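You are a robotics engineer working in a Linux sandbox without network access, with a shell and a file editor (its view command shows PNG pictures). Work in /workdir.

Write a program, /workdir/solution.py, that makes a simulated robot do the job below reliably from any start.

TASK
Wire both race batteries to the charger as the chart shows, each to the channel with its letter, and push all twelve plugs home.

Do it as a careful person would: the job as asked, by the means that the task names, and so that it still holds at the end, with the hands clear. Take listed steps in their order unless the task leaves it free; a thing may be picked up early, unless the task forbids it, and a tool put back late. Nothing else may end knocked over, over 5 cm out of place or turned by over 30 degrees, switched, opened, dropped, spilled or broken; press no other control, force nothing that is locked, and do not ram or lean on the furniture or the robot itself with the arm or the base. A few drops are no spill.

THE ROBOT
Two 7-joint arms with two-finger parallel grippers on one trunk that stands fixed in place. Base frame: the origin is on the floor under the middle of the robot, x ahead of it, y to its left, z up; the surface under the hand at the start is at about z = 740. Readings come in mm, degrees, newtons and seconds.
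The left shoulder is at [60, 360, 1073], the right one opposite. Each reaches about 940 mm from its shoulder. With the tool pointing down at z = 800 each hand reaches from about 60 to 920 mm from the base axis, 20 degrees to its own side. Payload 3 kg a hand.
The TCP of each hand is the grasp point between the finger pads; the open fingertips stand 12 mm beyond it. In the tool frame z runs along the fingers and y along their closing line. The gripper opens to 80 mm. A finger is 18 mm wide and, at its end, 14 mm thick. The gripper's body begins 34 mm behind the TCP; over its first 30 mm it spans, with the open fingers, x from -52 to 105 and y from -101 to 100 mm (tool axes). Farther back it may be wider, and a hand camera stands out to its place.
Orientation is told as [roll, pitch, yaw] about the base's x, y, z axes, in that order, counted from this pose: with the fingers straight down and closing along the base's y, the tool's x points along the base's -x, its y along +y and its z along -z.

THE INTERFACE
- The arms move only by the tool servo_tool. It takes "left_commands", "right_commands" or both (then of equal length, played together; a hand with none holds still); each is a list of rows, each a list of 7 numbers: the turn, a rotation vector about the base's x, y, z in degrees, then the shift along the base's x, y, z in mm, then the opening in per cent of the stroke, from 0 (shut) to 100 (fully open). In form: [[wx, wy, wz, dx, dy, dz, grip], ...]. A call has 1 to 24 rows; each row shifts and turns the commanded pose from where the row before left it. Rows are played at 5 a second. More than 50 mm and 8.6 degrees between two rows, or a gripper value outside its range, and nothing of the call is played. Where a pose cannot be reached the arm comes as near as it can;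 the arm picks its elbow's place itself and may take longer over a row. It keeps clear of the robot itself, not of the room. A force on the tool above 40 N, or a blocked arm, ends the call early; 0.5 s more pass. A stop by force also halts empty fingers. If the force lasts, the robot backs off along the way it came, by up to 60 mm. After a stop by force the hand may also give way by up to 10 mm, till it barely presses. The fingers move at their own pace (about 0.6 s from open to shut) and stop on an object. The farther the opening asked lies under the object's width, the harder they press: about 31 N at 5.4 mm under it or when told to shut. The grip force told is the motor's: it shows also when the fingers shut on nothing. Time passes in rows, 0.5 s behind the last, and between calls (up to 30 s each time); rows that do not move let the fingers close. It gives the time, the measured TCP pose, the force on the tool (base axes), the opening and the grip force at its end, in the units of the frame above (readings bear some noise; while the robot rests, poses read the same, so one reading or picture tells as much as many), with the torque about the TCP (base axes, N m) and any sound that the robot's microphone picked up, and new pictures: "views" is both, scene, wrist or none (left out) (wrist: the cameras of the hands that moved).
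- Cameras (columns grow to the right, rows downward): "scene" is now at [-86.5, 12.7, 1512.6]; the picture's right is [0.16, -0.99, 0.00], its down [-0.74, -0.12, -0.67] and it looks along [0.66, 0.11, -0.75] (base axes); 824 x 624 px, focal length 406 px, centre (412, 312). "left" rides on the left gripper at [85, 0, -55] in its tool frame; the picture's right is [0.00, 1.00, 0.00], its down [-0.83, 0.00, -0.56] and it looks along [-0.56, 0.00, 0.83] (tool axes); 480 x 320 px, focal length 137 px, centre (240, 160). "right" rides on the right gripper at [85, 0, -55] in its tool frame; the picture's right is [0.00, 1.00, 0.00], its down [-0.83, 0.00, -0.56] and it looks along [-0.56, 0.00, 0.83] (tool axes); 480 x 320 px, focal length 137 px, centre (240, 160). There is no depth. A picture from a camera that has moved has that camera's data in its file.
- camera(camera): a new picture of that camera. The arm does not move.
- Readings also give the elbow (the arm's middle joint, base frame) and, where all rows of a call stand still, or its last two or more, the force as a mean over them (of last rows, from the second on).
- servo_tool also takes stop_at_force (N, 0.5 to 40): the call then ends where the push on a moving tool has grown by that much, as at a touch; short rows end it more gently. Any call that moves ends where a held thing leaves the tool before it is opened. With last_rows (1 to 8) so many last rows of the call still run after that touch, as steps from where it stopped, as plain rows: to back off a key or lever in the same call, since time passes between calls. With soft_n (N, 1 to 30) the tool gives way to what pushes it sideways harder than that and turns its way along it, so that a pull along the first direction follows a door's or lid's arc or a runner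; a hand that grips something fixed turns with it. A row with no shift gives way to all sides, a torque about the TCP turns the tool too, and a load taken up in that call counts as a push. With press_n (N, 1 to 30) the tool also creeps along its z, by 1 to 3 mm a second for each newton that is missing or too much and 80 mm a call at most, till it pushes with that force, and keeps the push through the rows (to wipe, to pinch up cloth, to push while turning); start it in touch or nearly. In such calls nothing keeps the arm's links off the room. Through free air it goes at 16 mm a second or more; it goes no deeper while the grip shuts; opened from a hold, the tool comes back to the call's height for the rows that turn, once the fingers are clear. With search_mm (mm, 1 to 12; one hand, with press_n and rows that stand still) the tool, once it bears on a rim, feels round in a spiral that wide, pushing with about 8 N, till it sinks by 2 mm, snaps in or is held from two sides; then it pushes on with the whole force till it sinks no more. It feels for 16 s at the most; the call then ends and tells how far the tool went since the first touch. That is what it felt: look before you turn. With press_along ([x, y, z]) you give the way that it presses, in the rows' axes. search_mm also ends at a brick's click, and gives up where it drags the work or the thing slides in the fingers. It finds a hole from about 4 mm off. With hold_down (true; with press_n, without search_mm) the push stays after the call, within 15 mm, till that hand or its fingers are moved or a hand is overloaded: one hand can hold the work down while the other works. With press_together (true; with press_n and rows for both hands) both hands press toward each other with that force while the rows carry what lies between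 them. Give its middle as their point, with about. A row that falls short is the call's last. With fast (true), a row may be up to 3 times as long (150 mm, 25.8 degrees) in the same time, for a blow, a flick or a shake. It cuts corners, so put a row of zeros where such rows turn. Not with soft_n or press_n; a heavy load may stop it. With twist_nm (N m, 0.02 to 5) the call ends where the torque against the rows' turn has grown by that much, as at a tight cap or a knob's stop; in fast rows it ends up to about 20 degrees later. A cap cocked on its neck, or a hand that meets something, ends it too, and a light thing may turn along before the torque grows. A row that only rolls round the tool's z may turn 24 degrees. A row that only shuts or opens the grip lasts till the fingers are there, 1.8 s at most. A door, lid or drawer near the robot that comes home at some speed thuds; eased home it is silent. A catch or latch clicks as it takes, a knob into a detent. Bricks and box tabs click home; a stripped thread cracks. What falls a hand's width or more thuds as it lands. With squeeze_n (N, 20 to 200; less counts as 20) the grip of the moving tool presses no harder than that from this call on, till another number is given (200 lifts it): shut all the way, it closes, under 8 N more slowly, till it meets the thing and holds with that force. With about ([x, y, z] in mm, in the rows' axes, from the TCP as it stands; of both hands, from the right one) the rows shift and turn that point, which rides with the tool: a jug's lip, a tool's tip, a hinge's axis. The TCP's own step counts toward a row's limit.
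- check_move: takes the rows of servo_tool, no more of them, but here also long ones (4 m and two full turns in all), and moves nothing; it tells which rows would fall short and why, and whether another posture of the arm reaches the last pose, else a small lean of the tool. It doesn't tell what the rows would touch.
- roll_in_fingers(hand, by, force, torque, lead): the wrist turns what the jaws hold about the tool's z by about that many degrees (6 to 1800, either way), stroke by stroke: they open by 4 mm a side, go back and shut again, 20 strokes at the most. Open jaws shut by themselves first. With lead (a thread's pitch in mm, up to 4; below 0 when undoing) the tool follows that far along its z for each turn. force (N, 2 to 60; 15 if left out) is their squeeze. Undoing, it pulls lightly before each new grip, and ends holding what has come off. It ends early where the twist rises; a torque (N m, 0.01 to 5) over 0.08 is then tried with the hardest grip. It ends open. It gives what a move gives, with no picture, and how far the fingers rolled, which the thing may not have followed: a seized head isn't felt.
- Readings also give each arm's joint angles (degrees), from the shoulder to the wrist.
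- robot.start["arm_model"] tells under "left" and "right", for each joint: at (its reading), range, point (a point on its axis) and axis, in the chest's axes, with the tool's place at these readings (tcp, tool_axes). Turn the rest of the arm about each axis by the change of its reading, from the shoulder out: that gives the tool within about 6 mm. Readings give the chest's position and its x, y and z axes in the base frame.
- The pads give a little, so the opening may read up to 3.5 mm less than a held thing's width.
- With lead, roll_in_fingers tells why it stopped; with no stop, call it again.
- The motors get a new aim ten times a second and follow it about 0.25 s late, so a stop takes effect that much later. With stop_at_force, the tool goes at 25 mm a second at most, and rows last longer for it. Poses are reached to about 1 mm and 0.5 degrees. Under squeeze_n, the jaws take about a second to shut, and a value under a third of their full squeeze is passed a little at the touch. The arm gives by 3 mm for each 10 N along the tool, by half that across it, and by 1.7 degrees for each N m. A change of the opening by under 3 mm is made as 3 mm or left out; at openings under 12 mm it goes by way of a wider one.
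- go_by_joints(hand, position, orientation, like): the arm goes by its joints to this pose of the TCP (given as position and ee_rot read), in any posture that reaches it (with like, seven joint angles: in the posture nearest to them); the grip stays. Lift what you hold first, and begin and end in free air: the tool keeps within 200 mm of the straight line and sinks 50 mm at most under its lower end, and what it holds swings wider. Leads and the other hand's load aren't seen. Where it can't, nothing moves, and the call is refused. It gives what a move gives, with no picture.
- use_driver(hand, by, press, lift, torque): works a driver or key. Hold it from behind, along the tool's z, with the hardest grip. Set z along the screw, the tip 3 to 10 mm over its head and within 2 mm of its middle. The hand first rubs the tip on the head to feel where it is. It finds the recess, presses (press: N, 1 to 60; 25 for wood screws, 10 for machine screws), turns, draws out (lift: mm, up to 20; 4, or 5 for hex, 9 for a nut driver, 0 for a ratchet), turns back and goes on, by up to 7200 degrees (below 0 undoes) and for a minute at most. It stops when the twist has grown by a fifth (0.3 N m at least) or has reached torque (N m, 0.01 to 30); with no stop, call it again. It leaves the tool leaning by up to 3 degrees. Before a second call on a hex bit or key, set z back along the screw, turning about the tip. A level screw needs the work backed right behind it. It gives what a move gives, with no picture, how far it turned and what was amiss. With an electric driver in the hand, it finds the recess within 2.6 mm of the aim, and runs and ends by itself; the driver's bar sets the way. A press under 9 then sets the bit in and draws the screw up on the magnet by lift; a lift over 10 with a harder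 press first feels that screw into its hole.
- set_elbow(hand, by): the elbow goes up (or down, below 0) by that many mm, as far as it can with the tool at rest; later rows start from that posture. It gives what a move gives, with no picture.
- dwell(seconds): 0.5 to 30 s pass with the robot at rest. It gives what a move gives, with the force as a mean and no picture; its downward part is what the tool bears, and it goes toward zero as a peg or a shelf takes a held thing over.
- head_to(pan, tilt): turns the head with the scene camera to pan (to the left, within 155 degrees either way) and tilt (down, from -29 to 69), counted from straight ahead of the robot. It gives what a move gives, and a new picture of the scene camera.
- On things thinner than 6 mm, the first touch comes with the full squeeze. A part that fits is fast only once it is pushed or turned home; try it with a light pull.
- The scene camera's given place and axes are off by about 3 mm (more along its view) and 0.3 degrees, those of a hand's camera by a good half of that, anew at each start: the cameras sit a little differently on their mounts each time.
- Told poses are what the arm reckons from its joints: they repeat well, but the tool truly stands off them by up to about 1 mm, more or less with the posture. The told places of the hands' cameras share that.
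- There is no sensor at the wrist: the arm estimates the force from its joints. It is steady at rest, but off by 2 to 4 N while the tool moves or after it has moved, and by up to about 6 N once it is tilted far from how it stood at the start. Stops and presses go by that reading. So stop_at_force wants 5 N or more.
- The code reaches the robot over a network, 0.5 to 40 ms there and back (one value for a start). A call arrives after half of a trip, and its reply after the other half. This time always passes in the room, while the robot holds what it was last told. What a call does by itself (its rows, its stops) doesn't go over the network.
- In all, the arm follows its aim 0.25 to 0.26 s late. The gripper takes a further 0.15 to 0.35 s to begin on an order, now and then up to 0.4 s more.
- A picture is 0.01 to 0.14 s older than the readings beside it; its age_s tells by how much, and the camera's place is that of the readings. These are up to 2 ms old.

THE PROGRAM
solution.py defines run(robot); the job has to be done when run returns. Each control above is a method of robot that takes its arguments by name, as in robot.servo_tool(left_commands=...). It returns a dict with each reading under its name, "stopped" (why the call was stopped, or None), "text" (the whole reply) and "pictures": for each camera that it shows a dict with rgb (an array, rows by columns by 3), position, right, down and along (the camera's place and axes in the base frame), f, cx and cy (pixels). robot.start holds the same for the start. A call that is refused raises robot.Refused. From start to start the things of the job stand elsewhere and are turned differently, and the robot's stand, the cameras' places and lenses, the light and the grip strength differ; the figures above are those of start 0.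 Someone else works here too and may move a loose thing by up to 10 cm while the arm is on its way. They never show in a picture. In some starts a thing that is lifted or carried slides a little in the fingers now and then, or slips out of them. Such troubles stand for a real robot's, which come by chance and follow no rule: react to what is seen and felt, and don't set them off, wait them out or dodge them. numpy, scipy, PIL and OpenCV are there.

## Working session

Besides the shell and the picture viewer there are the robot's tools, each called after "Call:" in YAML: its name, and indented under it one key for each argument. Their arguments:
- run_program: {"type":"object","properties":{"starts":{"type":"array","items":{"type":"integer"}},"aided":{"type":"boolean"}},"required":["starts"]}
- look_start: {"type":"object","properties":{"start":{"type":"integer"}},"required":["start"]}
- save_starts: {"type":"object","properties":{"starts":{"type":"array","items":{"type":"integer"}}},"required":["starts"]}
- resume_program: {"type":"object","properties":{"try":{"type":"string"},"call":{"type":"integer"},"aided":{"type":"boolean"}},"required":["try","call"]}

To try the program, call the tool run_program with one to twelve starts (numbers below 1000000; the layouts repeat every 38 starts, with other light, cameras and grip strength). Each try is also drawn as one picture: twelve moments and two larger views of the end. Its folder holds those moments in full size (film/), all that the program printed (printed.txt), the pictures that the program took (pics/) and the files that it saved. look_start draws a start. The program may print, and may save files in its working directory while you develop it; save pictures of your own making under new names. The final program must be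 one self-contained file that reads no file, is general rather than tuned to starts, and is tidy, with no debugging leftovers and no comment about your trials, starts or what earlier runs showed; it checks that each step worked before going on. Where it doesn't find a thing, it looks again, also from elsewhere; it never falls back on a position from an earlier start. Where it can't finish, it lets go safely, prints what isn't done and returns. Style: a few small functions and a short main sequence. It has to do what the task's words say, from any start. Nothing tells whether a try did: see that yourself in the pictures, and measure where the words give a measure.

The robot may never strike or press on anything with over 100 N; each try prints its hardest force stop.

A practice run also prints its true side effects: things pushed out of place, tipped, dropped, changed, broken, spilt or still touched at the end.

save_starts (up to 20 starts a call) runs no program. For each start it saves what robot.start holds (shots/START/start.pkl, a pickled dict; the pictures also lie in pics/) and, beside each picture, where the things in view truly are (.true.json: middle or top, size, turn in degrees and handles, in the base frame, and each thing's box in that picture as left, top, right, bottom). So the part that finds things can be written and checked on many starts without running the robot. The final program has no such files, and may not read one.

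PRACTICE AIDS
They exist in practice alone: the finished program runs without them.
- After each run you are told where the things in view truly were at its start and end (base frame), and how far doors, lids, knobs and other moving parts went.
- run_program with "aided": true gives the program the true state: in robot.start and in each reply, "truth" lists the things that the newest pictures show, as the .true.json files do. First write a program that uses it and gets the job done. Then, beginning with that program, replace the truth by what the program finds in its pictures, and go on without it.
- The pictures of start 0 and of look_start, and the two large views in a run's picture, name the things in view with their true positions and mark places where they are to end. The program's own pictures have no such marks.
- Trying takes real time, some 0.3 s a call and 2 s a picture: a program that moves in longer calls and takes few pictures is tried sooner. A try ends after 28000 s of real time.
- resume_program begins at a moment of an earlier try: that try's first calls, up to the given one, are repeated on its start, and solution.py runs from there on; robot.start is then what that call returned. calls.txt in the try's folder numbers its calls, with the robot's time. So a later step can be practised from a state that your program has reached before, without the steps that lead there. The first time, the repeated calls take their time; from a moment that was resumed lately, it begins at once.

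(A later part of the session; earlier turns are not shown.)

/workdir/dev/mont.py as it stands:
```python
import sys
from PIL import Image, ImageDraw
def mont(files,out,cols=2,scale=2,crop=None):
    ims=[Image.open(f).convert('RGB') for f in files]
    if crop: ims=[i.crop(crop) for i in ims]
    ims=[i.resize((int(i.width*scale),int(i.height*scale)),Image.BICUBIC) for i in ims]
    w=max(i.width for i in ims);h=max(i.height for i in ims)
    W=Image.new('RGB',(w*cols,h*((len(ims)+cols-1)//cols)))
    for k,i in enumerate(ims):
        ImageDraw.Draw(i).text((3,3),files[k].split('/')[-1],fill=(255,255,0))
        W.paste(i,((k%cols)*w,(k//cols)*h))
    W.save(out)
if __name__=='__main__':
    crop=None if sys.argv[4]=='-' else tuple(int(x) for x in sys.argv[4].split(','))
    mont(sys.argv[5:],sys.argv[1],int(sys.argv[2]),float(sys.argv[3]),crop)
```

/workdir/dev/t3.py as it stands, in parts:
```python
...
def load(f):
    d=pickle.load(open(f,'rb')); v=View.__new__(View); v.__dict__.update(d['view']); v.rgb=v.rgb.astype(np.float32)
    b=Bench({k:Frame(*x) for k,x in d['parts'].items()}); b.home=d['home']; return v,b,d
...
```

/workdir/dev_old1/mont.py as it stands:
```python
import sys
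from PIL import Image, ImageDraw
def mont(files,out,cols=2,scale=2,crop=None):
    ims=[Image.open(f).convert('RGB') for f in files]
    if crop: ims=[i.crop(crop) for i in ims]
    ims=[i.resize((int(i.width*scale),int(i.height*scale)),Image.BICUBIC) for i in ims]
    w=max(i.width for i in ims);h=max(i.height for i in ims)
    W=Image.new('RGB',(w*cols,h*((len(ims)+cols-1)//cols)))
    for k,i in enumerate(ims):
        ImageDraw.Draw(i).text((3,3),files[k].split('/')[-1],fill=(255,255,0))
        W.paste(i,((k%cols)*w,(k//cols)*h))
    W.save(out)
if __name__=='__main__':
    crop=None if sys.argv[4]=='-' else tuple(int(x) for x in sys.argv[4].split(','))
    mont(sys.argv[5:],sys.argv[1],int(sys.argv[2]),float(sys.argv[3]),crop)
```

```bash
cd /workdir; cat dev_old1/p6_task.py | sed -n 60,260p; cat dev/dbg.py dev/build.py dev/log.sh dev/off.py dev/t2.py
```

```text
            plugs[:2] = plugs[1::-1]
        if plugs:
            return plugs[0], view, [plug_box(plug, name) for name in COLOURS for _, plug in loose[name] if plug is not plugs[0]]
    raise Trouble(f"no loose {colour} plug is to be seen")


# ---------------------------------------------------------------- handling plugs

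def holding(hand):
    return hand.grip == 0 and 8.5 < hand.gap < 12.8


def check_held(hand):
    if not holding(hand):
        raise Trouble(f"the fingers hold no plug (gap {hand.gap} mm)")


def stand_by(helper, bench, key):
    """Feel the charger's top, as near to this socket as leaves room for the other hand, and wait just over it."""
    charger = bench.parts["charger"]
    y = np.clip(CHANNEL_SOCKETS[key[1]][key[2]] + 128 * helper.sign, -100, 100)
    helper.grip = 0.0
    helper.travel(np.r_[charger.outward([40, y, CHARGER_BOX[1][2] + 22]), charger.yaw - 90 * helper.sign, -45], bench.safe + 30)
    if helper.feel(-16 * UP, 5.0, pace=2.0):
        raise Trouble("the charger's top was not felt")
    helper.move(shifted(helper.aim, 3 * UP))


@contextmanager
def held_down(helper):
    """While this lasts, the waiting hand bears on the charger so that it does not slide away."""
    if helper:
        helper.play([shifted(helper.aim, -UP * depth) for depth in (3, 5.5, 8)])
        note("   hold", helper.clock, helper.at, helper.force)  #dbg
    try:
        yield
    finally:
        if helper:
            helper.play([shifted(helper.aim, UP * 8)])


def take(hand, bench, colour, plug, view, grasp):
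    """Look at a plug again from close by, grip it and lift it. Returns the pose in which it was gripped."""
    hand.grip = 55.0
    hand.travel(shifted(pick_pose(hand, bench, grasp, plug), 50 * UP), bench.safe)
    close = hand.look()
    plug, scores = fit_plug([view, close], bench, colour, plug)
    note("take", hand.clock, grasp, plug.outward([-9.5 if colour != "white" else -12.5, 0, 0]).round(1), round(wrap(plug.yaw)), round(plug.pitch), np.round(scores, 2))  #dbg
    show(close, {colour: [(scores[1], plug)]}, hand)  #dbg
    if scores[1] < 0.4:
        raise Trouble("the plug is not where it was seen")
    pick = pick_pose(hand, bench, grasp, plug)
    hand.grip = PICK_GAP / 0.8
    hand.settle(shifted(pick, 14 * UP))
    hand.feel(-14 * UP, 8.0, pace=5.0)
    hand.jaws(0)
    note("   gripped", hand.clock, hand.gap, (hand.at - pick[:3]).round(1))  #dbg
    check_held(hand)
    hand.move(shifted(hand.aim, 30 * UP), pace=15.0)
    check_held(hand)
    return pick


def lay_down(hand, bench, pose):
    hand.travel(shifted(pose, 12 * UP), bench.mat + 80, pace=25.0)
    hand.feel(-12 * UP, 6.0, pace=5.0)
    hand.jaws(PICK_GAP)
    hand.rise(bench.safe)


def push_home(hand, axis, nose, seat):
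    """Push the held plug along the axis till it clicks. If it does not, draw it out again."""
    hand.clicked, rest = False, hand.force
    hand.feel(nose * axis, 12.0)
    note("   entered", hand.clock, "depth", round((hand.at - seat[:3]) @ axis + nose, 1), (hand.at - seat[:3]).round(1), (hand.force - rest).round(1))  #dbg
    if not hand.clicked and (hand.at - seat[:3]) @ axis + nose < 2.8:
        hand.press(axis, 9.0, search_mm=5.0)
        note("   searched", hand.clock, "depth", round((hand.at - seat[:3]) @ axis + nose, 1), (hand.at - seat[:3]).round(1), (hand.force - rest).round(1))  #dbg
    for _ in range(10):
        if hand.clicked or (rest - hand.force) @ axis > 26:
            break
        hand.play([shifted(hand.aim, 1.5 * axis)])
    note("   pushed", hand.clock, hand.clicked, (hand.at - seat[:3]).round(1), (hand.force - rest).round(1), hand.gap)  #dbg
    hand.move(shifted(hand.aim, hand.at - hand.aim[:3] - (0 if hand.clicked else nose + 8) * axis), pace=5.0)
    return hand.clicked


def insert(hand, helper, bench, key, grasp, seat):
    """Carry the held plug to its socket, push it home and let go."""
    seats = [seat]
    if key[0] != "charger" and key[2] == "white":
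        across = [pose for _, pose in sorted(seat_poses(hand, bench, key, grasp, rolled=True), key=lambda seat: -seat[0])]
        seats = across[:1] + seats if hand.gap < 10.5 else seats + across[:1]
    for seat in seats:
        hover = hover_pose(bench, key, seat)
        lifted = shifted(hand.aim, UP * max(bench.mat + 75 - hand.aim[2], 0))
        ahead = min(0.0, -15 - bench.board.inward(lifted[:3])[0])
        hand.move(lifted, shifted(lifted, ahead * bench.board.axes[:, 0]), hover, pace=25.0)
        check_held(hand)
        hand.look()  #dbg
        if key[0] == "charger":
            hand.move(shifted(hover, -45 * UP), pace=20.0)
        axis, nose = bench.socket(*key).axes[:, 0], NOSE[key[2]]
        hand.settle(shifted(seat, -(nose + 3) * axis))
        check_held(hand)
        with held_down(helper):
            home = push_home(hand, axis, nose, seat)
        if home:
            bench.home.add(key)
            hand.jaws(RELEASE_GAP)
            away = backed(hand.aim, 30)
            hand.move(away, shifted(away, UP * max(bench.safe - away[2], 0)), pace=20.0)
            return
    raise Trouble("the plug did not click home")


def try_plug(hand, helper, bench, key):
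    """Put a plug home; or, where it lies too awkwardly for that, shift it to a better place."""
    plug, view, clutter = locate(hand, bench, key)
    way = choose_way(hand, bench, key, plug, clutter)
    move = None if way else choose_move(hand, bench, key, plug, clutter)
    note("plan", key, way, move)  #dbg
    if not (way or move):
        raise Trouble("the plug lies where it cannot be gripped")
    grasp, goal = way or move
    pick = take(hand, bench, key[2], plug, view, grasp)
    try:
        insert(hand, helper, bench, key, grasp, goal) if way else lay_down(hand, bench, goal)
    except Trouble:
        if holding(hand):
            lay_down(hand, bench, pick)
        raise


def connect(hand, helper, bench, key):
    for _ in range(4):
        try:
            if key[0] == "charger":
                stand_by(helper, bench, key)
            try_plug(hand, helper if key[0] == "charger" else None, bench, key)
        except Trouble as trouble:
            print(f"{key[2]} plug of {key[1]}: {trouble}")
            hand.jaws(PICK_GAP)
        if key[0] == "charger":
            park(helper)
        if key in bench.home:
            return


ORDER = {"A": ("white", "black", "red"), "B": ("red", "white", "black")}


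def run(robot):
    left, right = Hand(robot, "left"), Hand(robot, "right")
    park(left)
    park(right)
    bench = find_bench(robot)
    for letter, hand, helper in (("A", left, right), ("B", right, left)):
        if letter not in OPT.get("sides", "AB"): continue  #dbg
        survey(hand, bench)
        for key in OPT.get(letter) or [(part, letter, colour) for colour in ORDER[letter] for part in ("charger", letter)]:
            connect(hand, helper, bench, key)
        park(hand)
    robot.camera(camera="scene")  #dbg
    print("home:", len(bench.home), sorted(bench.home))


# ---------------------------------------------------------------- development aids
import pickle
from PIL import Image
np.set_printoptions(suppress=True, precision=1, linewidth=250)
DEBUG, OPT, COUNT, STATE = [], {}, [0], {}
def note(*a): print(*a, flush=True)
def show(view, loose, hand):
    s = 2; im = cv2.resize(view.rgb.astype('u1'), None, fx=s, fy=s, interpolation=cv2.INTER_CUBIC)
    truth = [t for t in STATE.get('truth') or [] if t['name'].endswith('plug')]
    out = []
    for colour, found in loose.items():
        for score, p in found:
            for pts in plug_shapes(colour):
                h = cv2.convexHull((((view.pixel(p.outward(pts)) + .5) * s - .5) * 16).astype(np.int32)); cv2.polylines(im, [h], True, (0, 255, 255), 1, cv2.LINE_AA, 4)
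            c = p.outward([-9.5 if colour != 'white' else -12.5, 0, 0]); rel = STATE['bench'].board.inward(c)
            txt = '%s %.2f (%.0f %.0f %.0f) h%.0f p%.0f' % (colour[0], score, *rel, wrap(p.yaw), p.pitch)
            T = [t for t in truth if colour in t['name']]
            if T:
                t = min(T, key=lambda t: np.linalg.norm(c - t['centre'])); e = c - t['centre']
                txt += ' e(%.0f %.0f %.0f)' % tuple(e)
            out.append(txt)
    COUNT[0] += 1; note('  see#%d' % COUNT[0], hand.clock, ' | '.join(out))
    Image.fromarray(im).save('see%03d.jpg' % COUNT[0], quality=85)
    v = View.__new__(View); v.__dict__.update(view.__dict__); v.rgb = view.rgb.astype('u1'); v.signs = None
    b = STATE['bench']
    pickle.dump(dict(view=v.__dict__, parts={k: (f.at, f.yaw) for k, f in b.parts.items()}, home=set(b.home), sign=hand.sign, truth=truth), open('see%03d.pkl' % COUNT[0], 'wb'))
    DEBUG.clear()
class Spy:
    def __init__(s, robot): s.r = robot; s.start = robot.start; s.Refused = robot.Refused
    def __getattr__(s, name):
        def call(**k):
            r = getattr(s.r, name)(**k)
            if name == 'camera': STATE['truth'] = r.get('truth')
            return r
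        return call
_init = Bench.__init__
def _keep(self, parts): _init(self, parts); STATE['bench'] = self
Bench.__init__ = _keep
_run = run
def run(robot):
    key = tuple(robot.start['left_position']) + tuple(robot.start['right_position'])
    for k, o in OPTIONS:
        if k is None or np.abs(np.subtract(k, key)).max() < 0.6: OPT.update(o)
    note('options', OPT)
    _run(Spy(robot))
    print(' ' * 1500)
"""python3 dev/build.py [final] ; options per start from dev/opts.py"""
import sys,glob,pickle,re
src=''.join(open(f).read() for f in sorted(glob.glob('/workdir/dev/p[1-9]_*.py')))
if sys.argv[1:]==['final']:
    src=''.join(l for l in src.splitlines(True) if '#dbg' not in l)
else:
    ns={}; exec(open('/workdir/dev/opts.py').read(),ns); O=[]
    for k,o in ns['OPTS'].items():
        if k is None: O.append((None,o)); continue
        s=pickle.load(open(f'/workdir/shots/{k%38}/start.pkl','rb')); O.append((tuple(s['left_position'])+tuple(s['right_position']),o))
    src+=open('/workdir/dev/dbg.py').read()+'OPTIONS = %r\n'%O
compile(src,'solution.py','exec'); open('/workdir/solution.py','w').write(src); print(len(src.splitlines()),'lines')
#!/bin/bash
# compact log of a run
sed -e 's/np.float64//g; s/Grasp(lean=/G(/g; s/, flip=/,/g; s/array(//g; s/  */ /g' runs/$1/printed.txt | grep -v '^ *$' | uniq | cut -c1-${2:-190}
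import sys,json,glob,pickle,time,types,os
import numpy as np
from PIL import Image
np.set_printoptions(suppress=True,precision=1,linewidth=200)
DEBUG=[]; OPT={}
for f in sorted(glob.glob('/workdir/dev/p[1-3]*.py')): exec(compile(open(f).read(),f,'exec'))
CAMAX=np.stack([[0,1,0],[-.8278,0,-.561],[-.561,0,.8278]],1)
def vload(path,gap=80,mount=None):
    c=json.load(open(path.replace('.png','.json'))); c['rgb']=np.array(Image.open(path).convert('RGB'))
    if 'scene' in path: return View(c)
    ax=np.stack([c['right'],c['down'],c['along']],1)@CAMAX.T
    return View(c,types.SimpleNamespace(at=np.array(c['position'])-ax@[85,0,-55],axes=ax,gap=gap,mount=np.zeros(6) if mount is None else mount))
def dump():
    for d in DEBUG: print('  ',*d)
    DEBUG.clear()
def draw(view,plugs,s=2):
    im=cv2.resize(view.rgb.astype('u1'),None,fx=s,fy=s,interpolation=cv2.INTER_CUBIC)
    for colour,p in plugs:
        for pts in plug_shapes(colour):
            h=cv2.convexHull((((view.pixel(p.outward(pts))+.5)*s-.5)*16).astype(np.int32)); cv2.polylines(im,[h],True,(0,255,255),1,cv2.LINE_AA,4)
    return im
exec(open('/workdir/dev/off.py').read())
for f in ('p4_hand','p5_plan'): exec(open(f'/workdir/dev/{f}.py').read())
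b=Bench({'A':Frame(np.array([615.1,126.8,774.3]),-1.2),'B':Frame(np.array([611.9,-37.6,774.3]),-1.2),'charger':Frame(np.array([730.5,60.7,780.9]),-1.2)})
h=Hand.__new__(Hand); h.sign=1
X={'A':{'red':(-112,-70),'white':(-15,27),'black':(83,125)},'B':{'black':(-112,-70),'red':(-15,27),'white':(83,125)}}
def show(key,x,y,yaw):
    t=time.time(); w=ways(h,b,key,Frame(b.board.outward([x,h.sign*y,5.5]),h.sign*yaw),[])
    print(key,x,y,yaw,len(w),[(round(c,1),g.lean,int(g.flip),round(s[3])) for c,g,p,s in w[:7]],'%.2f'%(time.time()-t))
for s,L,o in ((1,'A',('white','red','black')),(-1,'B',('white','black','red')),(-1,'B',('red','white','black'))):
  h.sign=s; b.home=set()
  for c in o:
    for x in X[L][c]: show((L,L,c),x,206,-90)
    b.home.add((L,L,c))
  for c in o:
    for x,y,yaw in [(0,200,30),(20,200,90)]: show(('charger',L,c),x,y,yaw)
    b.home.add(('charger',L,c))
```

```bash
cd /workdir; ls runs runs/016_start1 runs/016_start1/film; cat shots/1/pics/000_scene.true.json | head -c 5000; ls start0/pics
```

```text
runs:
002_start1
004_start0
005_start0
006_start0
007_start0
008_start0
009_start0
009_start38
010_start0
011_start1
011_start2
011_start4
011_start5
012_start1
013_start1
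014_start1
015_start1
016_start1
016_start2
016_start4
016_start5
017_start1
017_start2
017_start3
017_start4
017_start5
017_start6
017_start7
017_start8

runs/016_start1:
calls.txt
film
film.png
pics
printed.txt
see001.jpg
see001.pkl
see002.jpg
see002.pkl
see003.jpg
see003.pkl
see004.jpg
see004.pkl
see005.jpg
see005.pkl
see006.jpg
see006.pkl
see007.jpg
see007.pkl
see008.jpg
see008.pkl
see009.jpg
see009.pkl
see010.jpg
see010.pkl
see011.jpg
see011.pkl
see012.jpg
see012.pkl
see013.jpg
see013.pkl
see014.jpg
see014.pkl
see015.jpg
see015.pkl
see016.jpg
see016.pkl
solution.py

runs/016_start1/film:
00_0s.png
01_18s.png
02_39s.png
03_50s.png
04_75s.png
05_96s.png
06_116s.png
07_141s.png
08_180s.png
09_203s.png
10_242s.png
11_266s.png
{"time_s": 0.0, "things": [{"name": "red lead", "centre": [588.0, 271.0, 752.0], "corners": [[599.0, 329.0, 751.0], [571.0, 328.0, 751.0], [568.0, 200.0, 754.0], [610.0, 200.0, 754.0]], "top_z": 754.0, "box": [286, 337, 336, 352]}, {"name": "red plug", "centre": [569.0, 177.0, 754.0], "size": [12.0, 11.0, 47.0], "yaw": -179.0, "tilt": 90, "foot_top_z": [749.0, 760.0], "box": [334, 346, 351, 351]}, {"name": "red plug", "centre": [611.0, 178.0, 754.0], "size": [12.0, 11.0, 47.0], "yaw": -179.0, "tilt": 90, "foot_top_z": [749.0, 760.0], "box": [336, 334, 352, 340]}, {"name": "white lead", "centre": [686.0, 272.0, 752.0], "corners": [[701.0, 328.0, 751.0], [672.0, 333.0, 751.0], [666.0, 201.0, 754.0], [708.0, 201.0, 754.0]], "top_z": 754.0, "box": [293, 313, 340, 326]}, {"name": "white plug", "centre": [667.0, 181.0, 754.0], "size": [12.0, 11.0, 41.0], "yaw": -179.0, "tilt": 90, "foot_top_z": [749.0, 760.0], "box": [338, 321, 352, 326]}, {"name": "white plug", "centre": [709.0, 182.0, 754.0], "size": [12.0, 11.0, 41.0], "yaw": -179.0, "tilt": 90, "foot_top_z":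 [749.0, 760.0], "box": [340, 311, 353, 316]}, {"name": "black lead", "centre": [784.0, 274.0, 752.0], "corners": [[799.0, 330.0, 751.0], [764.0, 327.0, 751.0], [764.0, 202.0, 754.0], [806.0, 203.0, 754.0]], "top_z": 754.0, "box": [300, 292, 343, 304]}, {"name": "black plug", "centre": [765.0, 180.0, 754.0], "size": [12.0, 11.0, 47.0], "yaw": -179.0, "tilt": 90, "foot_top_z": [749.0, 760.0], "box": [342, 299, 357, 303]}, {"name": "black plug", "centre": [807.0, 180.0, 754.0], "size": [12.0, 11.0, 47.0], "yaw": -179.0, "tilt": 90, "foot_top_z": [749.0, 760.0], "box": [343, 290, 358, 295]}, {"name": "black lead", "centre": [597.0, -345.0, 752.0], "corners": [[616.0, -274.0, 754.0], [574.0, -274.0, 754.0], [586.0, -403.0, 751.0], [612.0, -401.0, 751.0]], "top_z": 754.0, "box": [502, 332, 551, 346]}, {"name": "black plug", "centre": [574.0, -252.0, 754.0], "size": [12.0, 11.0, 47.0], "yaw": 1.0, "tilt": 90, "foot_top_z": [749.0, 760.0], "box": [489, 342, 506, 347]}, {"name": "black plug", "centre": [616.0, -251.0, 754.0], "size": [12.0, 11.0, 47.0], "yaw": 1.0, "tilt": 90, "foot_top_z": [749.0, 760.0], "box": [486, 331, 502, 336]}, {"name": "red lead", "centre": [695.0, -344.0, 752.0], "corners": [[714.0, -273.0, 754.0], [672.0, -273.0, 754.0], [684.0, -401.0, 751.0], [715.0, -398.0, 751.0]], "top_z": 754.0, "box": [496, 308, 540, 321]}, {"name": "red plug", "centre": [672.0, -251.0, 754.0], "size": [12.0, 11.0, 47.0], "yaw": 1.0, "tilt": 90, "foot_top_z": [749.0, 760.0], "box": [483, 317, 498, 322]}, {"name": "red plug", "centre": [714.0, -250.0, 754.0], "size": [12.0, 11.0, 47.0], "yaw": 1.0, "tilt": 90, "foot_top_z": [749.0, 760.0], "box": [480, 308, 496, 312]}, {"name": "white lead", "centre": [792.0, -343.0, 752.0], "corners": [[812.0, -271.0, 754.0], [770.0, -272.0, 754.0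], [776.0, -395.0, 751.0], [809.0, -399.0, 751.0]], "top_z": 754.0, "box": [490, 288, 531, 299]}]}000_left.json
000_left.png
000_right.json
000_right.png
000_scene.json
000_scene.png
```

View /workdir/start0/pics/000_scene.png

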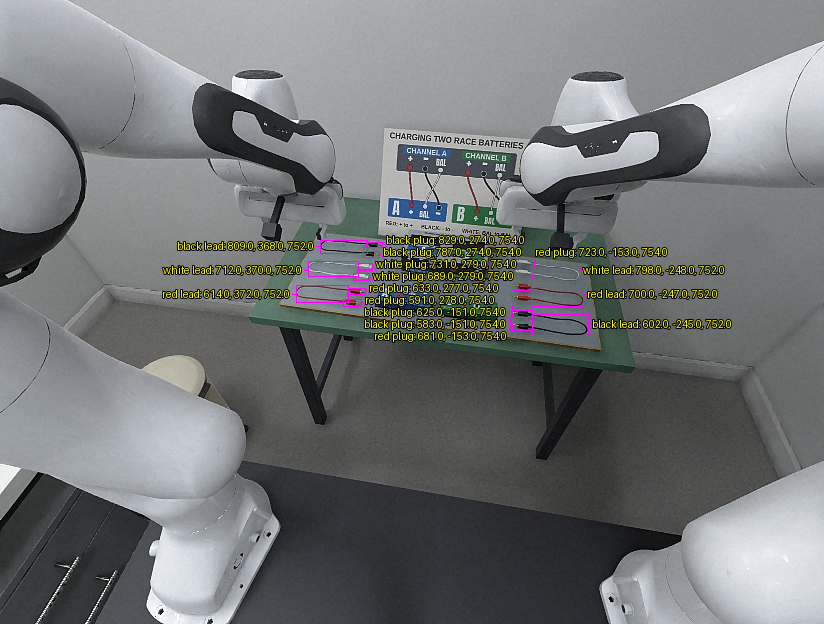

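```bash
cd /workdir; dev/log.sh 016_start1 230; echo; dev/log.sh 016_start2 230
```

```text
options {'sides': 'A'}
survey 22.3 {'A': 15, 'B': 5, 'charger': 13} [ 0.8 0.5 0. -0. 0. 0.1] {'A': ([597.9, 27.2, 773.8], (0.8)), 'B': ([600.1, -136.7, 773.8], (0.7)), 'charger': ([715.4, -35.0, 780.8], (0.8))}
 see#1 31.6 r 0.88 (-113 216 5) h-90 p0 e(0 2 0) | r 0.95 (-71 215 6) h-90 p0 e(-0 1 0) | b 0.78 (83 215 5) h-89 p-0 e(-0 0 0) | b 0.76 (125 215 5) h-89 p0 e(-0 1 0) | w 0.97 (-15 218 6) h-89 p0 e(-1 1 0) | w 1.00 (27 218 6) h-89 
plan ('charger', 'A', 'white') (G(0,False), [701.5, -7.2, 788.5, 0.8, 0. ])) None
take 36.1 G(0,False) [666.7 182.5 754.6] -89 1 [1. 0.9]
 see#2 36.1 w 0.90 (-15 218 6) h-89 p1 e(-0 1 1)
 gripped 39.9 11.2 [-0.1 -0.2 0. ]
 hold 48.9 [ 756.6 -134. 821.9] [-4.6 -1.1 12.7]
 entered 50.3 depth 0.8 [-7.1 -0.5 0.1] [-4.1 2.2 2.4]
 ! left 60.9 heard None stopped stopped in row 3 (left hand): it sank and bears again, or is held from two sides; the commanded pose is now th [697.8 -7.8 788.8] [ 1. -2. 0.1]
 searched 60.9 depth 4.2 [-3.7 -0.6 0.3] [-0.8 -1.1 1.4]
 pushed 63.0 True [-0.6 -1. 0.3] [-6.7 1.4 2. ] 11.2
 see#3 75.5 r 0.96 (-70 215 6) h-90 p0 e(1 1 0) | r 0.86 (-112 215 5) h-89 p0 e(1 1 0) | b 0.79 (125 215 5) h-88 p-0 e(0 1 0) | b 0.79 (83 215 5) h-88 p-0 e(0 0 0) | w 0.96 (2 187 6) h31 p0 e(-1 -1 -4)
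plan ('A', 'A', 'white') None None
white plug of A: the plug lies where it cannot be gripped
 see#4 83.2 r 0.88 (-112 216 6) h-89 p-0 e(1 1 0) | r 0.94 (-71 216 5) h-90 p0 e(0 1 0) | b 0.77 (125 216 5) h-88 p-0 e(-0 2 0) | b 0.76 (83 215 5) h-88 p-0 e(0 0 0) | w 0.95 (2 187 5) h30 p0 e(-0 -1 -4)
plan ('A', 'A', 'white') None None
white plug of A: the plug lies where it cannot be gripped
 see#5 90.7 r 0.88 (-112 216 5) h-89 p-0 e(0 1 0) | r 0.94 (-71 216 5) h-90 p0 e(0 1 0) | b 0.77 (125 215 5) h-89 p-0 e(-0 1 0) | b 0.78 (83 215 5) h-89 p0 e(0 0 0) | w 0.95 (2 187 5) h30 p-0 e(-1 -1 -4)
plan ('A', 'A', 'white') None None
white plug of A: the plug lies where it cannot be gripped
 see#6 98.2 r 0.88 (-112 216 5) h-89 p0 e(0 1 0) | r 0.94 (-71 216 5) h-90 p0 e(0 1 0) | b 0.79 (125 215 5) h-88 p0 e(0 1 0) | b 0.78 (83 215 5) h-88 p0 e(0 0 0) | w 0.94 (2 187 6) h30 p0 e(-1 -1 -4)
plan ('A', 'A', 'white') None None
white plug of A: the plug lies where it cannot be gripped
 see#7 112.5 r 0.89 (-112 216 6) h-89 p0 e(0 1 0) | r 0.94 (-70 216 6) h-89 p-0 e(0 1 0) | b 0.76 (83 216 5) h-89 p-0 e(-0 1 0) | b 0.73 (125 215 5) h-88 p0 e(-0 1 0) | w 0.94 (2 187 5) h30 p-0 e(-0 -1 -4)
plan ('charger', 'A', 'black') (G(0,False), [701.1, 24.8, 788.5, 0.8, 0. ])) None
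take 117.2 G(0,False) [765.4 180.7 753.2] -89 0 [0.8 0.8]
 see#8 117.2 b 0.84 (84 215 4) h-89 p-0 e(0 1 -1)
 gripped 121.0 11.2 [ 0.2 -0.4 -0.5]
 ! right 130.4 heard None stopped stopped in row 3 (right hand): the force on the tool passed its limit at 40 N (the readings are from after the [ 757.5 -102.4 821.8] [0.1 0.4 2.6]
 hold 130.4 [ 757.5 -102.4 821.8] [0.1 0.4 2.6]
 entered 131.9 depth 8.9 [-5.1 -0.8 -0.8] [-6.8 1.1 1.6]
 pushed 134.1 True [-0.6 -0.7 -0.4] [-5.8 0. 0.9] 11.2
 see#9 146.5 r 0.94 (-70 215 5) h-90 p0 e(1 1 0) | r 0.87 (-112 216 5) h-90 p0 e(1 1 0) | b 0.79 (74 204 5) h14 p0 e(-1 1 0) | w 0.95 (1 174 6) h35 p0 e(0 -1 -4)
plan ('A', 'A', 'black') None None
black plug of A: the plug lies where it cannot be gripped
 see#10 158.2 r 0.95 (-70 215 5) h-90 p0 e(1 1 0) | r 0.87 (-112 216 5) h-90 p0 e(1 1 0) | b 0.80 (74 204 5) h14 p0 e(-1 1 0) | w 0.94 (1 174 6) h35 p-0 e(0 -1 -4)
plan ('A', 'A', 'black') None None
black plug of A: the plug lies where it cannot be gripped
 see#11 170.2 r 0.94 (-71 215 5) h-90 p0 e(0 1 0) | r 0.88 (-112 215 5) h-90 p0 e(1 1 0) | b 0.81 (74 204 5) h14 p0 e(-1 1 0) | w 0.95 (1 174 6) h35 p0 e(0 -1 -4)
plan ('A', 'A', 'black') None None
black plug of A: the plug lies where it cannot be gripped
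 see#12 182.5 r 0.95 (-70 215 5) h-90 p0 e(0 1 0) | r 0.88 (-112 216 5) h-90 p0 e(1 1 0) | b 0.82 (74 205 6) h14 p0 e(-1 1 0) | w 0.95 (1 174 5) h35 p-0 e(0 -1 -4)
plan ('A', 'A', 'black') None None
black plug of A: the plug lies where it cannot be gripped
 see#13 200.2 r 0.96 (-70 215 5) h-90 p0 e(1 1 0) | r 0.89 (-112 215 5) h-89 p0 e(1 1 0) | b 0.78 (74 204 5) h14 p0 e(-1 1 0) | w 0.96 (1 174 5) h35 p0 e(0 -1 -4)
plan ('charger', 'A', 'red') (G(0,False), [700.7, 56.8, 788.5, 0.8, 0. ])) None
take 205.6 G(0,False) [569.3 178.2 753.7] -89 -1 [0.9 0.9]
 see#14 205.6 r 0.95 (-113 215 5) h-89 p-1 e(0 1 -0)
 gripped 209.7 11.2 [-0.1 -0.6 0.1]
 hold 218.8 [755.2 -70.4 821.9] [-2.8 0.7 7.9]
 entered 220.3 depth 9.0 [-5. -1. 0.5] [-6.4 1.1 2.9]
 pushed 223.1 True [ 0.9 -1.1 0.3] [-6. -0.1 3.2] 11.2
 see#15 235.4 r 1.00 (-34 186 6) h18 p0 e(-1 -0 -1) | b 0.84 (74 204 5) h16 p0 e(0 0 0) | w 0.94 (1 172 6) h34 p-0 e(-0 -1 -4)
plan ('A', 'A', 'red') (G(25,False), [597.3, 69.6, 791.5, 90.8, 65. ])) None
take 242.9 G(25,False) [648.3 150. 754.7] 18 -1 [1. 0.6]
 see#16 242.9 r 0.63 (-34 186 6) h18 p-1 e(-1 0 -0)
 gripped 247.0 11.2 [-0. 0.2 0.4]
 entered 256.2 depth 7.6 [1.1 0.3 6.4] [ 0.1 1.4 10.7]
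 pushed 257.6 True [1. 0.2 2.5] [-0.4 -0.5 7.9] 11.2
home: 4 [('A', 'A', 'red'), ('charger', 'A', 'black'), ('charger', 'A', 'red'), ('charger', 'A', 'white')]

options {'sides': 'B'}
survey 22.2 {'A': 8, 'B': 14, 'charger': 13} [ 0.2 -1. 3.1 -0.1 -0. 0.1] {'A': ([594.1, 13.0, 773.1], (-0.3)), 'B': ([593.3, -151.3, 773.1], (-0.3)), 'charger': ([710.6, -51.8, 780.1], (-0.2))}
 see#1 31.5 r 1.11 (-15 -217 6) h90 p0 e(-1 -2 -0) | r 1.05 (27 -216 5) h90 p0 e(-1 -2 -0) | b 0.72 (-70 -215 5) h91 p0 e(-1 -1 -1) | b 0.63 (-112 -216 5) h91 p0 e(-1 -1 -0) | w 0.90 (84 -219 6) h89 p0 e(55 -437 -0) | w 0.80 (126 
plan ('charger', 'B', 'red') (G(0,False), [697. , -79.7, 787.8, -0.2, 0. ])) None
take 36.2 G(0,False) [ 664.3 -268.3 753.3] 90 -2 [1.1 0.9]
 see#2 36.2 r 0.89 (-14 -217 5) h90 p-2 e(-1 -2 -1)
 gripped 40.7 11.2 [-0.2 -0.3 0.6]
 hold 49.9 [750.3 48.4 822.1] [-5.1 1.5 8.9]
 entered 51.1 depth -0.3 [-14.3 0.4 0.4] [-3. -0.8 2.9]
 ! right 54.3 heard None stopped stopped in row 3 (right hand): it sank and bears again, or is held from two sides; the commanded pose is now t [690.2 -79.5 789.7] [-0.9 0.6 -1. ]
 searched 54.3 depth 7.2 [-6.8 0.2 1.9] [-1. -0.4 -0.3]
 pushed 61.4 True [3.9 0.8 1.7] [-15.1 -0.8 7.3] 11.2
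 see#3 74.3 r 0.91 (23 -193 5) h-9 p0 e(-1 0 -1) | b 0.83 (-65 -215 6) h89 p0 e(-1 -1 -0) | b 0.74 (-108 -216 6) h89 p-0 e(-1 -1 -0) | w 0.86 (131 -218 5) h88 p0 e(98 -436 -0) | w 0.86 (89 -218 5) h87 p0 e(56 -436 -0)
plan ('B', 'B', 'red') (G(40,True), [ 584.2, -124.6, 792.2, 29.7, -50. ])) None
take 80.7 G(40,True) [ 701.8 -244.4 751.5] -8 4 [0.9 1.2]
 see#4 80.7 r 1.17 (23 -193 3) h-8 p4 e(-1 1 -2)
 gripped 85.3 11.2 [ 0.3 0.3 -0.2]
 entered 98.7 depth -1.5 [ 0.4 -0.3 15.5] [0.1 0.8 1.2]
 short [ 584.6 -124.9 807.7 29.7 -50.1] [ 590.1 -127.5 807.7] 0.3 clock: 115.6 | left_position: [520.4, 430.1, 964.9] | left_ee_ro
 searched 115.6 depth -1.5 [ 5.9 -2.9 15.5] [2.3 4.8 7.7]
 pushed 119.2 False [ 5.7 -3.1 15.4] [ 0.1 1.9 26.5] 11.2
red plug of B: the plug did not click home
 see#5 136.7 r 0.76 (28 -192 5) h-37 p0 e(-1 2 -5) | b 0.82 (-65 -215 5) h90 p0 e(-1 -1 -0) | b 0.66 (-108 -216 6) h89 p0 e(-1 -1 -0) | w 0.91 (89 -217 5) h86 p0 e(55 -435 -1) | w 0.85 (131 -217 5) h87 p0 e(98 -435 -0)
plan ('B', 'B', 'red') None None
red plug of B: the plug lies where it cannot be gripped
 see#6 148.6 r 0.77 (28 -192 5) h-37 p0 e(-1 2 -6) | b 0.81 (-65 -215 5) h89 p0 e(-1 -1 -1) | b 0.64 (-108 -216 5) h89 p-0 e(-1 -1 -1) | w 0.89 (89 -217 5) h87 p0 e(55 -435 -1) | w 0.83 (131 -217 5) h87 p0 e(98 -435 -0)
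plan ('B', 'B', 'red') None None
red plug of B: the plug lies where it cannot be gripped
 see#7 161.0 r 0.76 (28 -192 5) h-37 p-0 e(-2 2 -6) | b 0.82 (-65 -215 5) h89 p-0 e(-1 -0 -0) | b 0.64 (-108 -216 5) h88 p-0 e(-1 -1 -1) | w 0.87 (89 -217 6) h86 p0 e(55 -435 -0) | w 0.83 (131 -217 6) h87 p0 e(97 -435 -0)
plan ('B', 'B', 'red') None None
red plug of B: the plug lies where it cannot be gripped
 see#8 179.4 r 0.75 (28 -192 5) h-37 p0 e(-1 1 -6) | b 0.77 (-65 -215 5) h89 p0 e(-1 -1 -1) | b 0.60 (-108 -216 5) h89 p0 e(-1 -1 -0) | w 0.84 (89 -217 5) h87 p0 e(55 -435 -0) | w 0.79 (131 -217 6) h87 p0 e(98 -436 -0)
plan ('charger', 'B', 'white') (G(0,False), [ 696.7, -143.7, 787.8, -0.2, 0. ])) None
take 184.9 G(0,False) [ 767.3 -269.4 753.6] 87 0 [0.9 0.8]
 see#9 184.9 w 0.79 (89 -217 5) h87 p0 e(55 -435 -0)
 gripped 189.5 11.2 [ 0.2 0.1 -0.1]
 ! left 199.1 heard None stopped stopped in row 3 (left hand): the force on the tool passed its limit at 40 N (the readings are from after the [750.5 -15.4 822.1] [-1.3 0.8 -0.2]
 hold 199.1 [750.5 -15.4 822.1] [-1.3 0.8 -0.2]
 entered 200.2 depth 5.0 [-3. -0.3 0.5] [0.1 0.1 0.3]
 pushed 205.2 True [5.6 0.7 0. ] [-7. 0.6 0.6] 11.2
 see#10 218.3 r 0.68 (29 -188 5) h-45 p-0 e(-2 1 -4) | b 0.89 (-66 -215 5) h89 p0 e(-1 -1 -0) | b 0.68 (-108 -215 5) h89 p-0 e(-1 -0 -0) | w 0.92 (60 -207 6) h-12 p0 e(27 -425 -0)
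plan ('B', 'B', 'white') None None
white plug of B: the plug lies where it cannot be gripped
 see#11 226.1 r 0.67 (29 -188 5) h-45 p0 e(-2 1 -4) | b 0.81 (-66 -215 5) h89 p0 e(-1 -0 -0) | b 0.62 (-108 -215 5) h89 p-0 e(-1 -0 -0) | w 0.91 (60 -207 5) h-12 p-0 e(27 -425 -0)
plan ('B', 'B', 'white') None None
white plug of B: the plug lies where it cannot be gripped
 see#12 233.6 r 0.68 (29 -188 5) h-45 p0 e(-2 1 -5) | b 0.87 (-66 -215 6) h89 p0 e(-1 -1 -0) | b 0.68 (-108 -216 5) h89 p-0 e(-1 -1 -0) | w 0.90 (60 -207 6) h-12 p-0 e(27 -425 -0)
plan ('B', 'B', 'white') None None
white plug of B: the plug lies where it cannot be gripped
 see#13 240.3 r 0.70 (29 -188 5) h-45 p0 e(-2 1 -5) | b 0.83 (-66 -215 5) h89 p0 e(-1 -0 -0) | b 0.61 (-108 -216 6) h88 p-0 e(-1 -1 -0) | w 0.91 (60 -207 5) h-12 p0 e(27 -425 -0)
plan ('B', 'B', 'white') None None
white plug of B: the plug lies where it cannot be gripped
 see#14 253.5 r 0.67 (29 -188 5) h-45 p0 e(-2 1 -5) | b 0.81 (-66 -215 5) h89 p0 e(-1 -0 -0) | b 0.64 (-108 -216 6) h89 p-0 e(-1 -1 -0) | w 0.91 (60 -207 6) h-12 p-0 e(27 -425 -0)
plan ('charger', 'B', 'black') (G(0,False), [ 696.9, -111.7, 787.8, -0.2, 0. ])) None
take 258.9 G(0,False) [ 570.9 -267. 753.3] 88 -1 [0.6 0.9]
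 see#15 258.9 b 0.87 (-108 -216 5) h88 p-1 e(-1 -1 -1)
 gripped 263.5 11.2 [-0.2 0.3 0. ]
 hold 272.5 [751.9 17.7 822.2] [-3.1 1.5 9.4]
 entered 274.0 depth 9.5 [-4.5 0.9 0.3] [-3.6 -1.1 1.4]
 pushed 279.0 True [5.3 1. 0.1] [-9. 0.4 2.2] 11.2
 see#16 291.7 r 0.67 (29 -188 5) h-46 p0 e(-1 2 -6) | b 0.96 (-35 -202 5) h-26 p-0 e(-2 0 -1) | w 0.92 (59 -207 5) h-14 p0 e(26 -425 -0)
plan ('B', 'B', 'black') (G(25,False), [ 593.1, -193.6, 790.8, -90.3, 65. ])) None
take 300.6 G(25,False) [ 643.8 -254. 753.8] -27 1 [0.9 0.5]
 see#17 300.6 b 0.49 (-35 -203 6) h-27 p1 e(-1 0 -1)
 gripped 305.1 11.2 [ 0.2 -0.3 0.2]
 entered 314.0 depth -0.9 [ 0.7 -0.2 14.9] [-0.1 0.1 2.2]
 ! right 326.7 heard None stopped stopped in row 3 (right hand): it sank and bears again, or is held from two sides; the commanded pose is now t [ 599.5 -194. 796.8] [-12.2 -0.8 -0.6]
 searched 326.7 depth 8.0 [ 6.4 -0.4 6. ] [-11.9 -3.7 -1.6]
 pushed 330.3 True [ 6.3 -0.4 1.9] [-9.9 0.2 8.1] 11.2
home: 4 [('B', 'B', 'black'), ('charger', 'B', 'black'), ('charger', 'B', 'red'), ('charger', 'B', 'white')]
```

View /workdir/runs/016_start1/film.png

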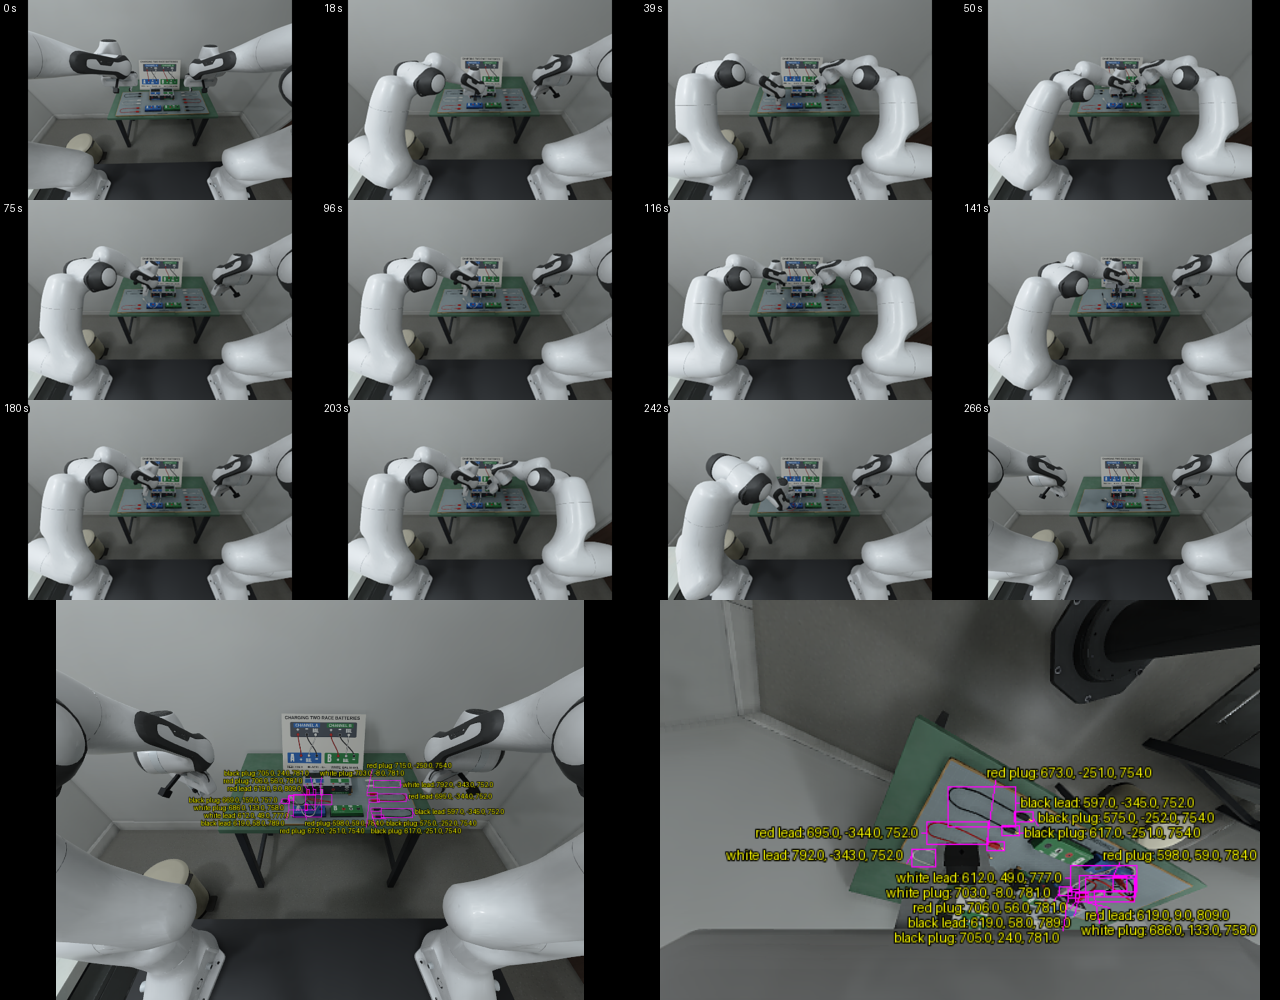

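```bash
cd /workdir; python3 dev/mont.py v/a.png 2 1 - runs/016_start1/see003.jpg runs/016_start1/see015.jpg runs/016_start2/see003.jpg runs/016_start2/see016.jpg
```

```text
(no output)
```

View /workdir/v/a.png

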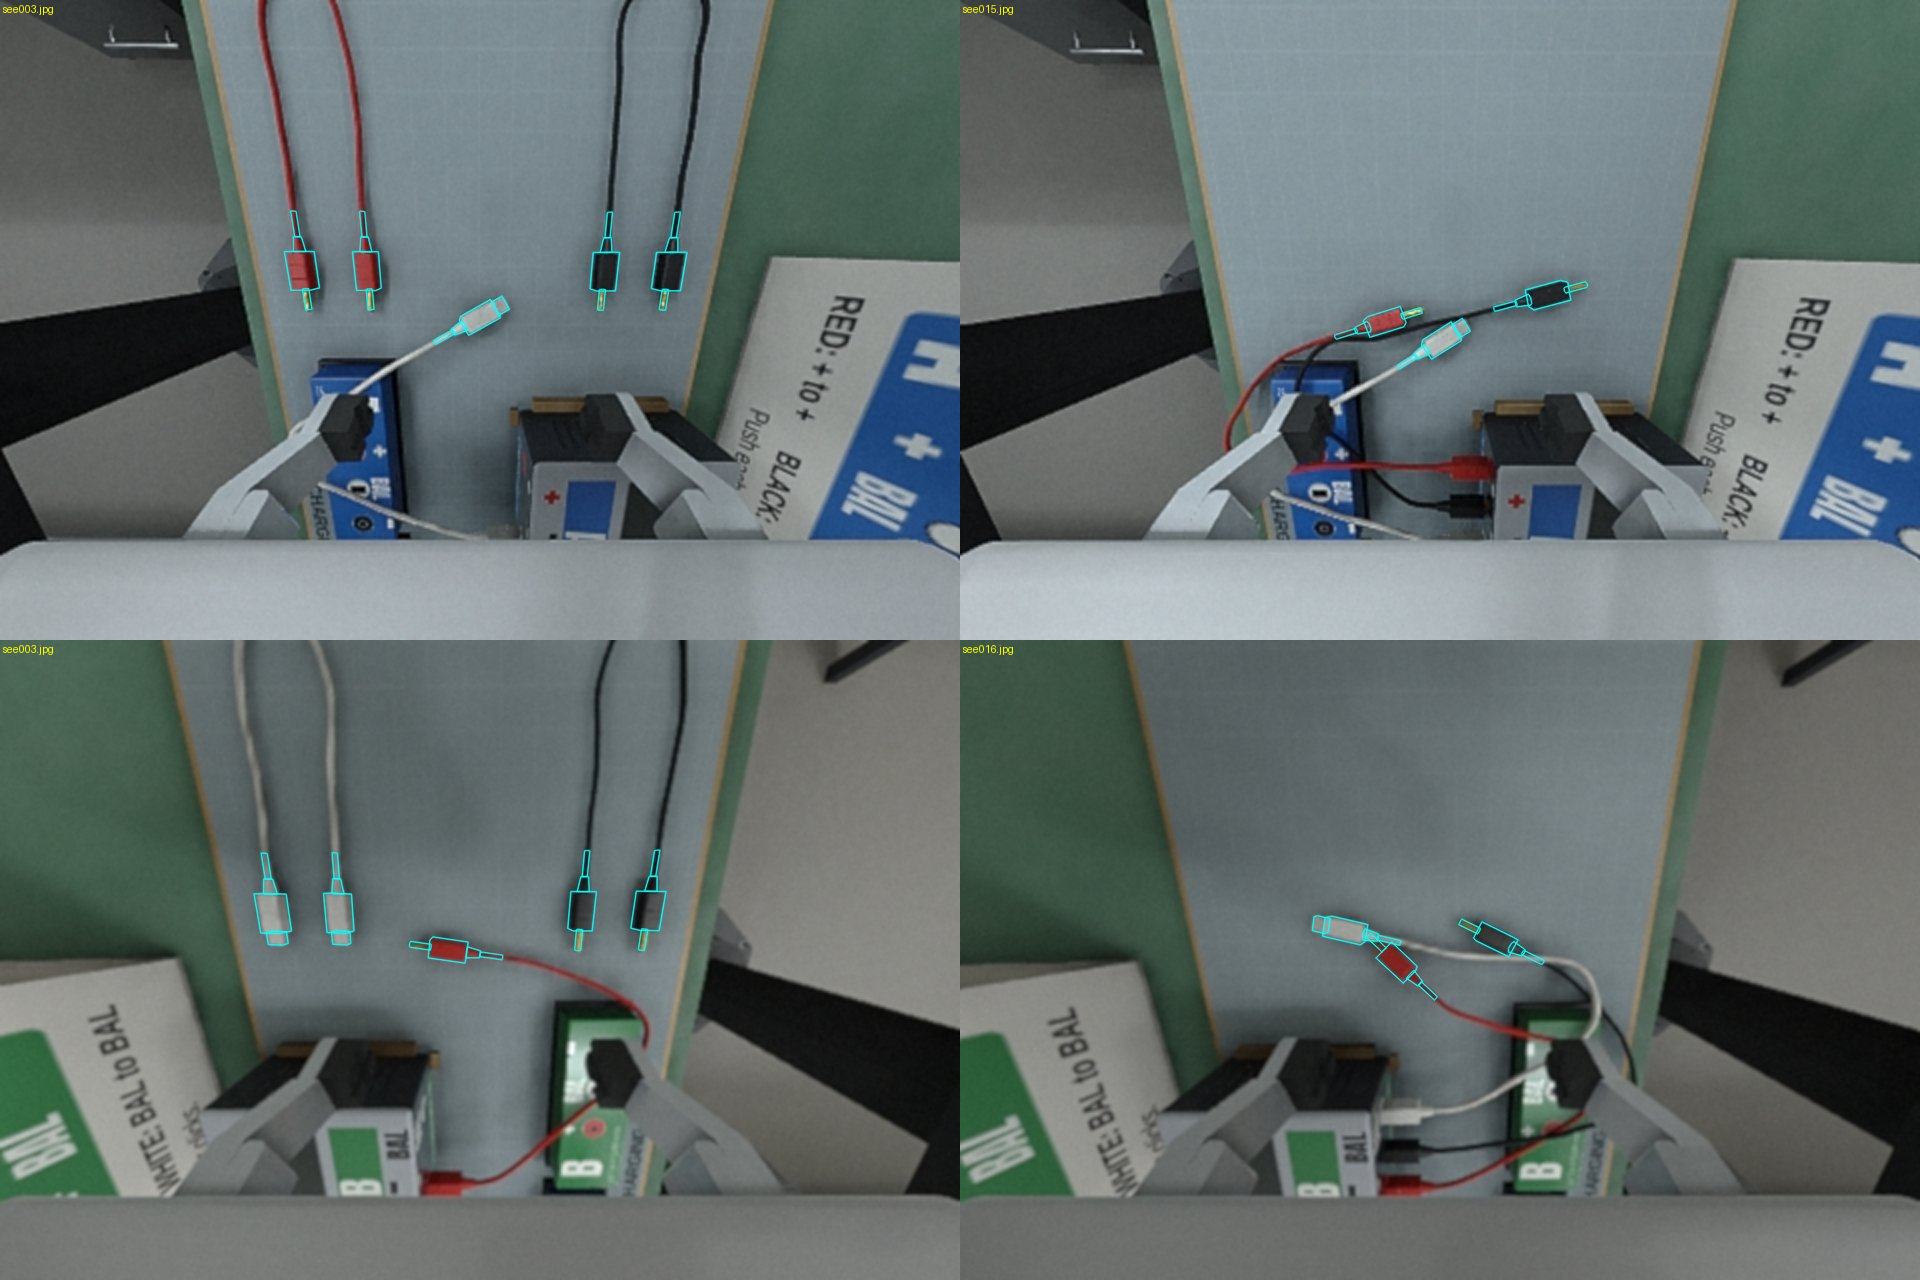

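```bash
cd /workdir; grep -l hold_down runs/*/solution.py; grep -n "hold_down" runs/01[1-5]_start1/solution.py | cut -c1-200; for r in 011_start1 012_start1 013_start1 014_start1 015_start1; do echo == $r; dev/log.sh $r 200 | grep -E "hold|!|pushed|entered" | head -8; done
python3 - <<'E'
import pickle,glob
for f in ['runs/016_start1/see003.pkl','runs/016_start1/see015.pkl','runs/016_start2/see005.pkl','runs/016_start2/see016.pkl']:
    d=pickle.load(open(f,'rb'))
    print(f,[(t['name'][0],t['centre'],t['yaw'],t.get('tilt')) for t in d['truth']])
E
```

```text
runs/009_start0/solution.py
runs/009_start38/solution.py
runs/011_start1/solution.py
runs/011_start2/solution.py
runs/011_start4/solution.py
runs/011_start5/solution.py
runs/013_start1/solution.py
runs/011_start1/solution.py:780:    helper.press(-UP, 22.0, hold_down=True)
runs/013_start1/solution.py:69:            R.play([[0]*7]*3,press_n=14 if mode=='hd14' else 22,press_along=[0,0,-1],hold_down=True); series('%s %d'%(mode,lean))
== 011_start1
hold 29.5 [ 757. -134.1 821.8] [-8.2 -2.8 25.3]
hold 56.4 [ 758.8 -134.6 821.8] [-4.8 0.1 20.1]
== 012_start1
== 013_start1
== 014_start1
== 015_start1
runs/016_start1/see003.pkl [('r', [569.0, 177.0, 754.0], -179.0, 90), ('r', [611.0, 178.0, 754.0], -179.0, 90), ('w', [703.0, -8.0, 781.0], -90.0, 90), ('w', [685.0, 152.0, 758.0], -62.0, 74), ('b', [765.0, 180.0, 754.0], -179.0, 90), ('b', [807.0, 180.0, 754.0], -179.0, 90), ('b', [575.0, -252.0, 754.0], 0.0, 90), ('b', [617.0, -251.0, 754.0], 0.0, 90), ('r', [673.0, -251.0, 754.0], 0.0, 90), ('r', [715.0, -250.0, 754.0], 0.0, 90)]
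runs/016_start1/see015.pkl [('r', [706.0, 56.0, 781.0], -89.0, 90), ('r', [649.0, 150.0, 755.0], -72.0, 90), ('w', [703.0, -8.0, 781.0], -91.0, 90), ('w', [684.0, 137.0, 758.0], -61.0, 71), ('b', [705.0, 24.0, 781.0], -90.0, 90), ('b', [756.0, 169.0, 754.0], -74.0, 90), ('b', [575.0, -252.0, 754.0], 0.0, 90), ('b', [617.0, -251.0, 754.0], 0.0, 90), ('r', [673.0, -251.0, 754.0], 0.0, 90), ('r', [715.0, -250.0, 754.0], 0.0, 90)]
runs/016_start2/see005.pkl [('r', [571.0, 163.0, 754.0], -178.0, 90), ('r', [614.0, 163.0, 754.0], -179.0, 90), ('w', [670.0, 166.0, 754.0], -178.0, 90), ('w', [712.0, 166.0, 754.0], -178.0, 90), ('b', [768.0, 163.0, 754.0], -178.0, 90), ('b', [810.0, 163.0, 754.0], -179.0, 90), ('b', [572.0, -266.0, 754.0], -2.0, 90), ('b', [614.0, -266.0, 754.0], -2.0, 90), ('r', [707.0, -79.0, 781.0], -90.0, 90), ('r', [708.0, -245.0, 759.0], -128.0, 67)]
runs/016_start2/see016.pkl [('r', [572.0, 163.0, 754.0], -178.0, 90), ('r', [614.0, 163.0, 754.0], -179.0, 90), ('w', [670.0, 166.0, 754.0], -178.0, 90), ('w', [712.0, 166.0, 754.0], -178.0, 90), ('b', [768.0, 163.0, 754.0], -178.0, 90), ('b', [810.0, 163.0, 754.0], -179.0, 90), ('b', [707.0, -111.0, 781.0], -90.0, 90), ('b', [645.0, -254.0, 755.0], -116.0, 90), ('r', [707.0, -79.0, 781.0], -90.0, 90), ('r', [709.0, -241.0, 759.0], -131.0, 69)]
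```

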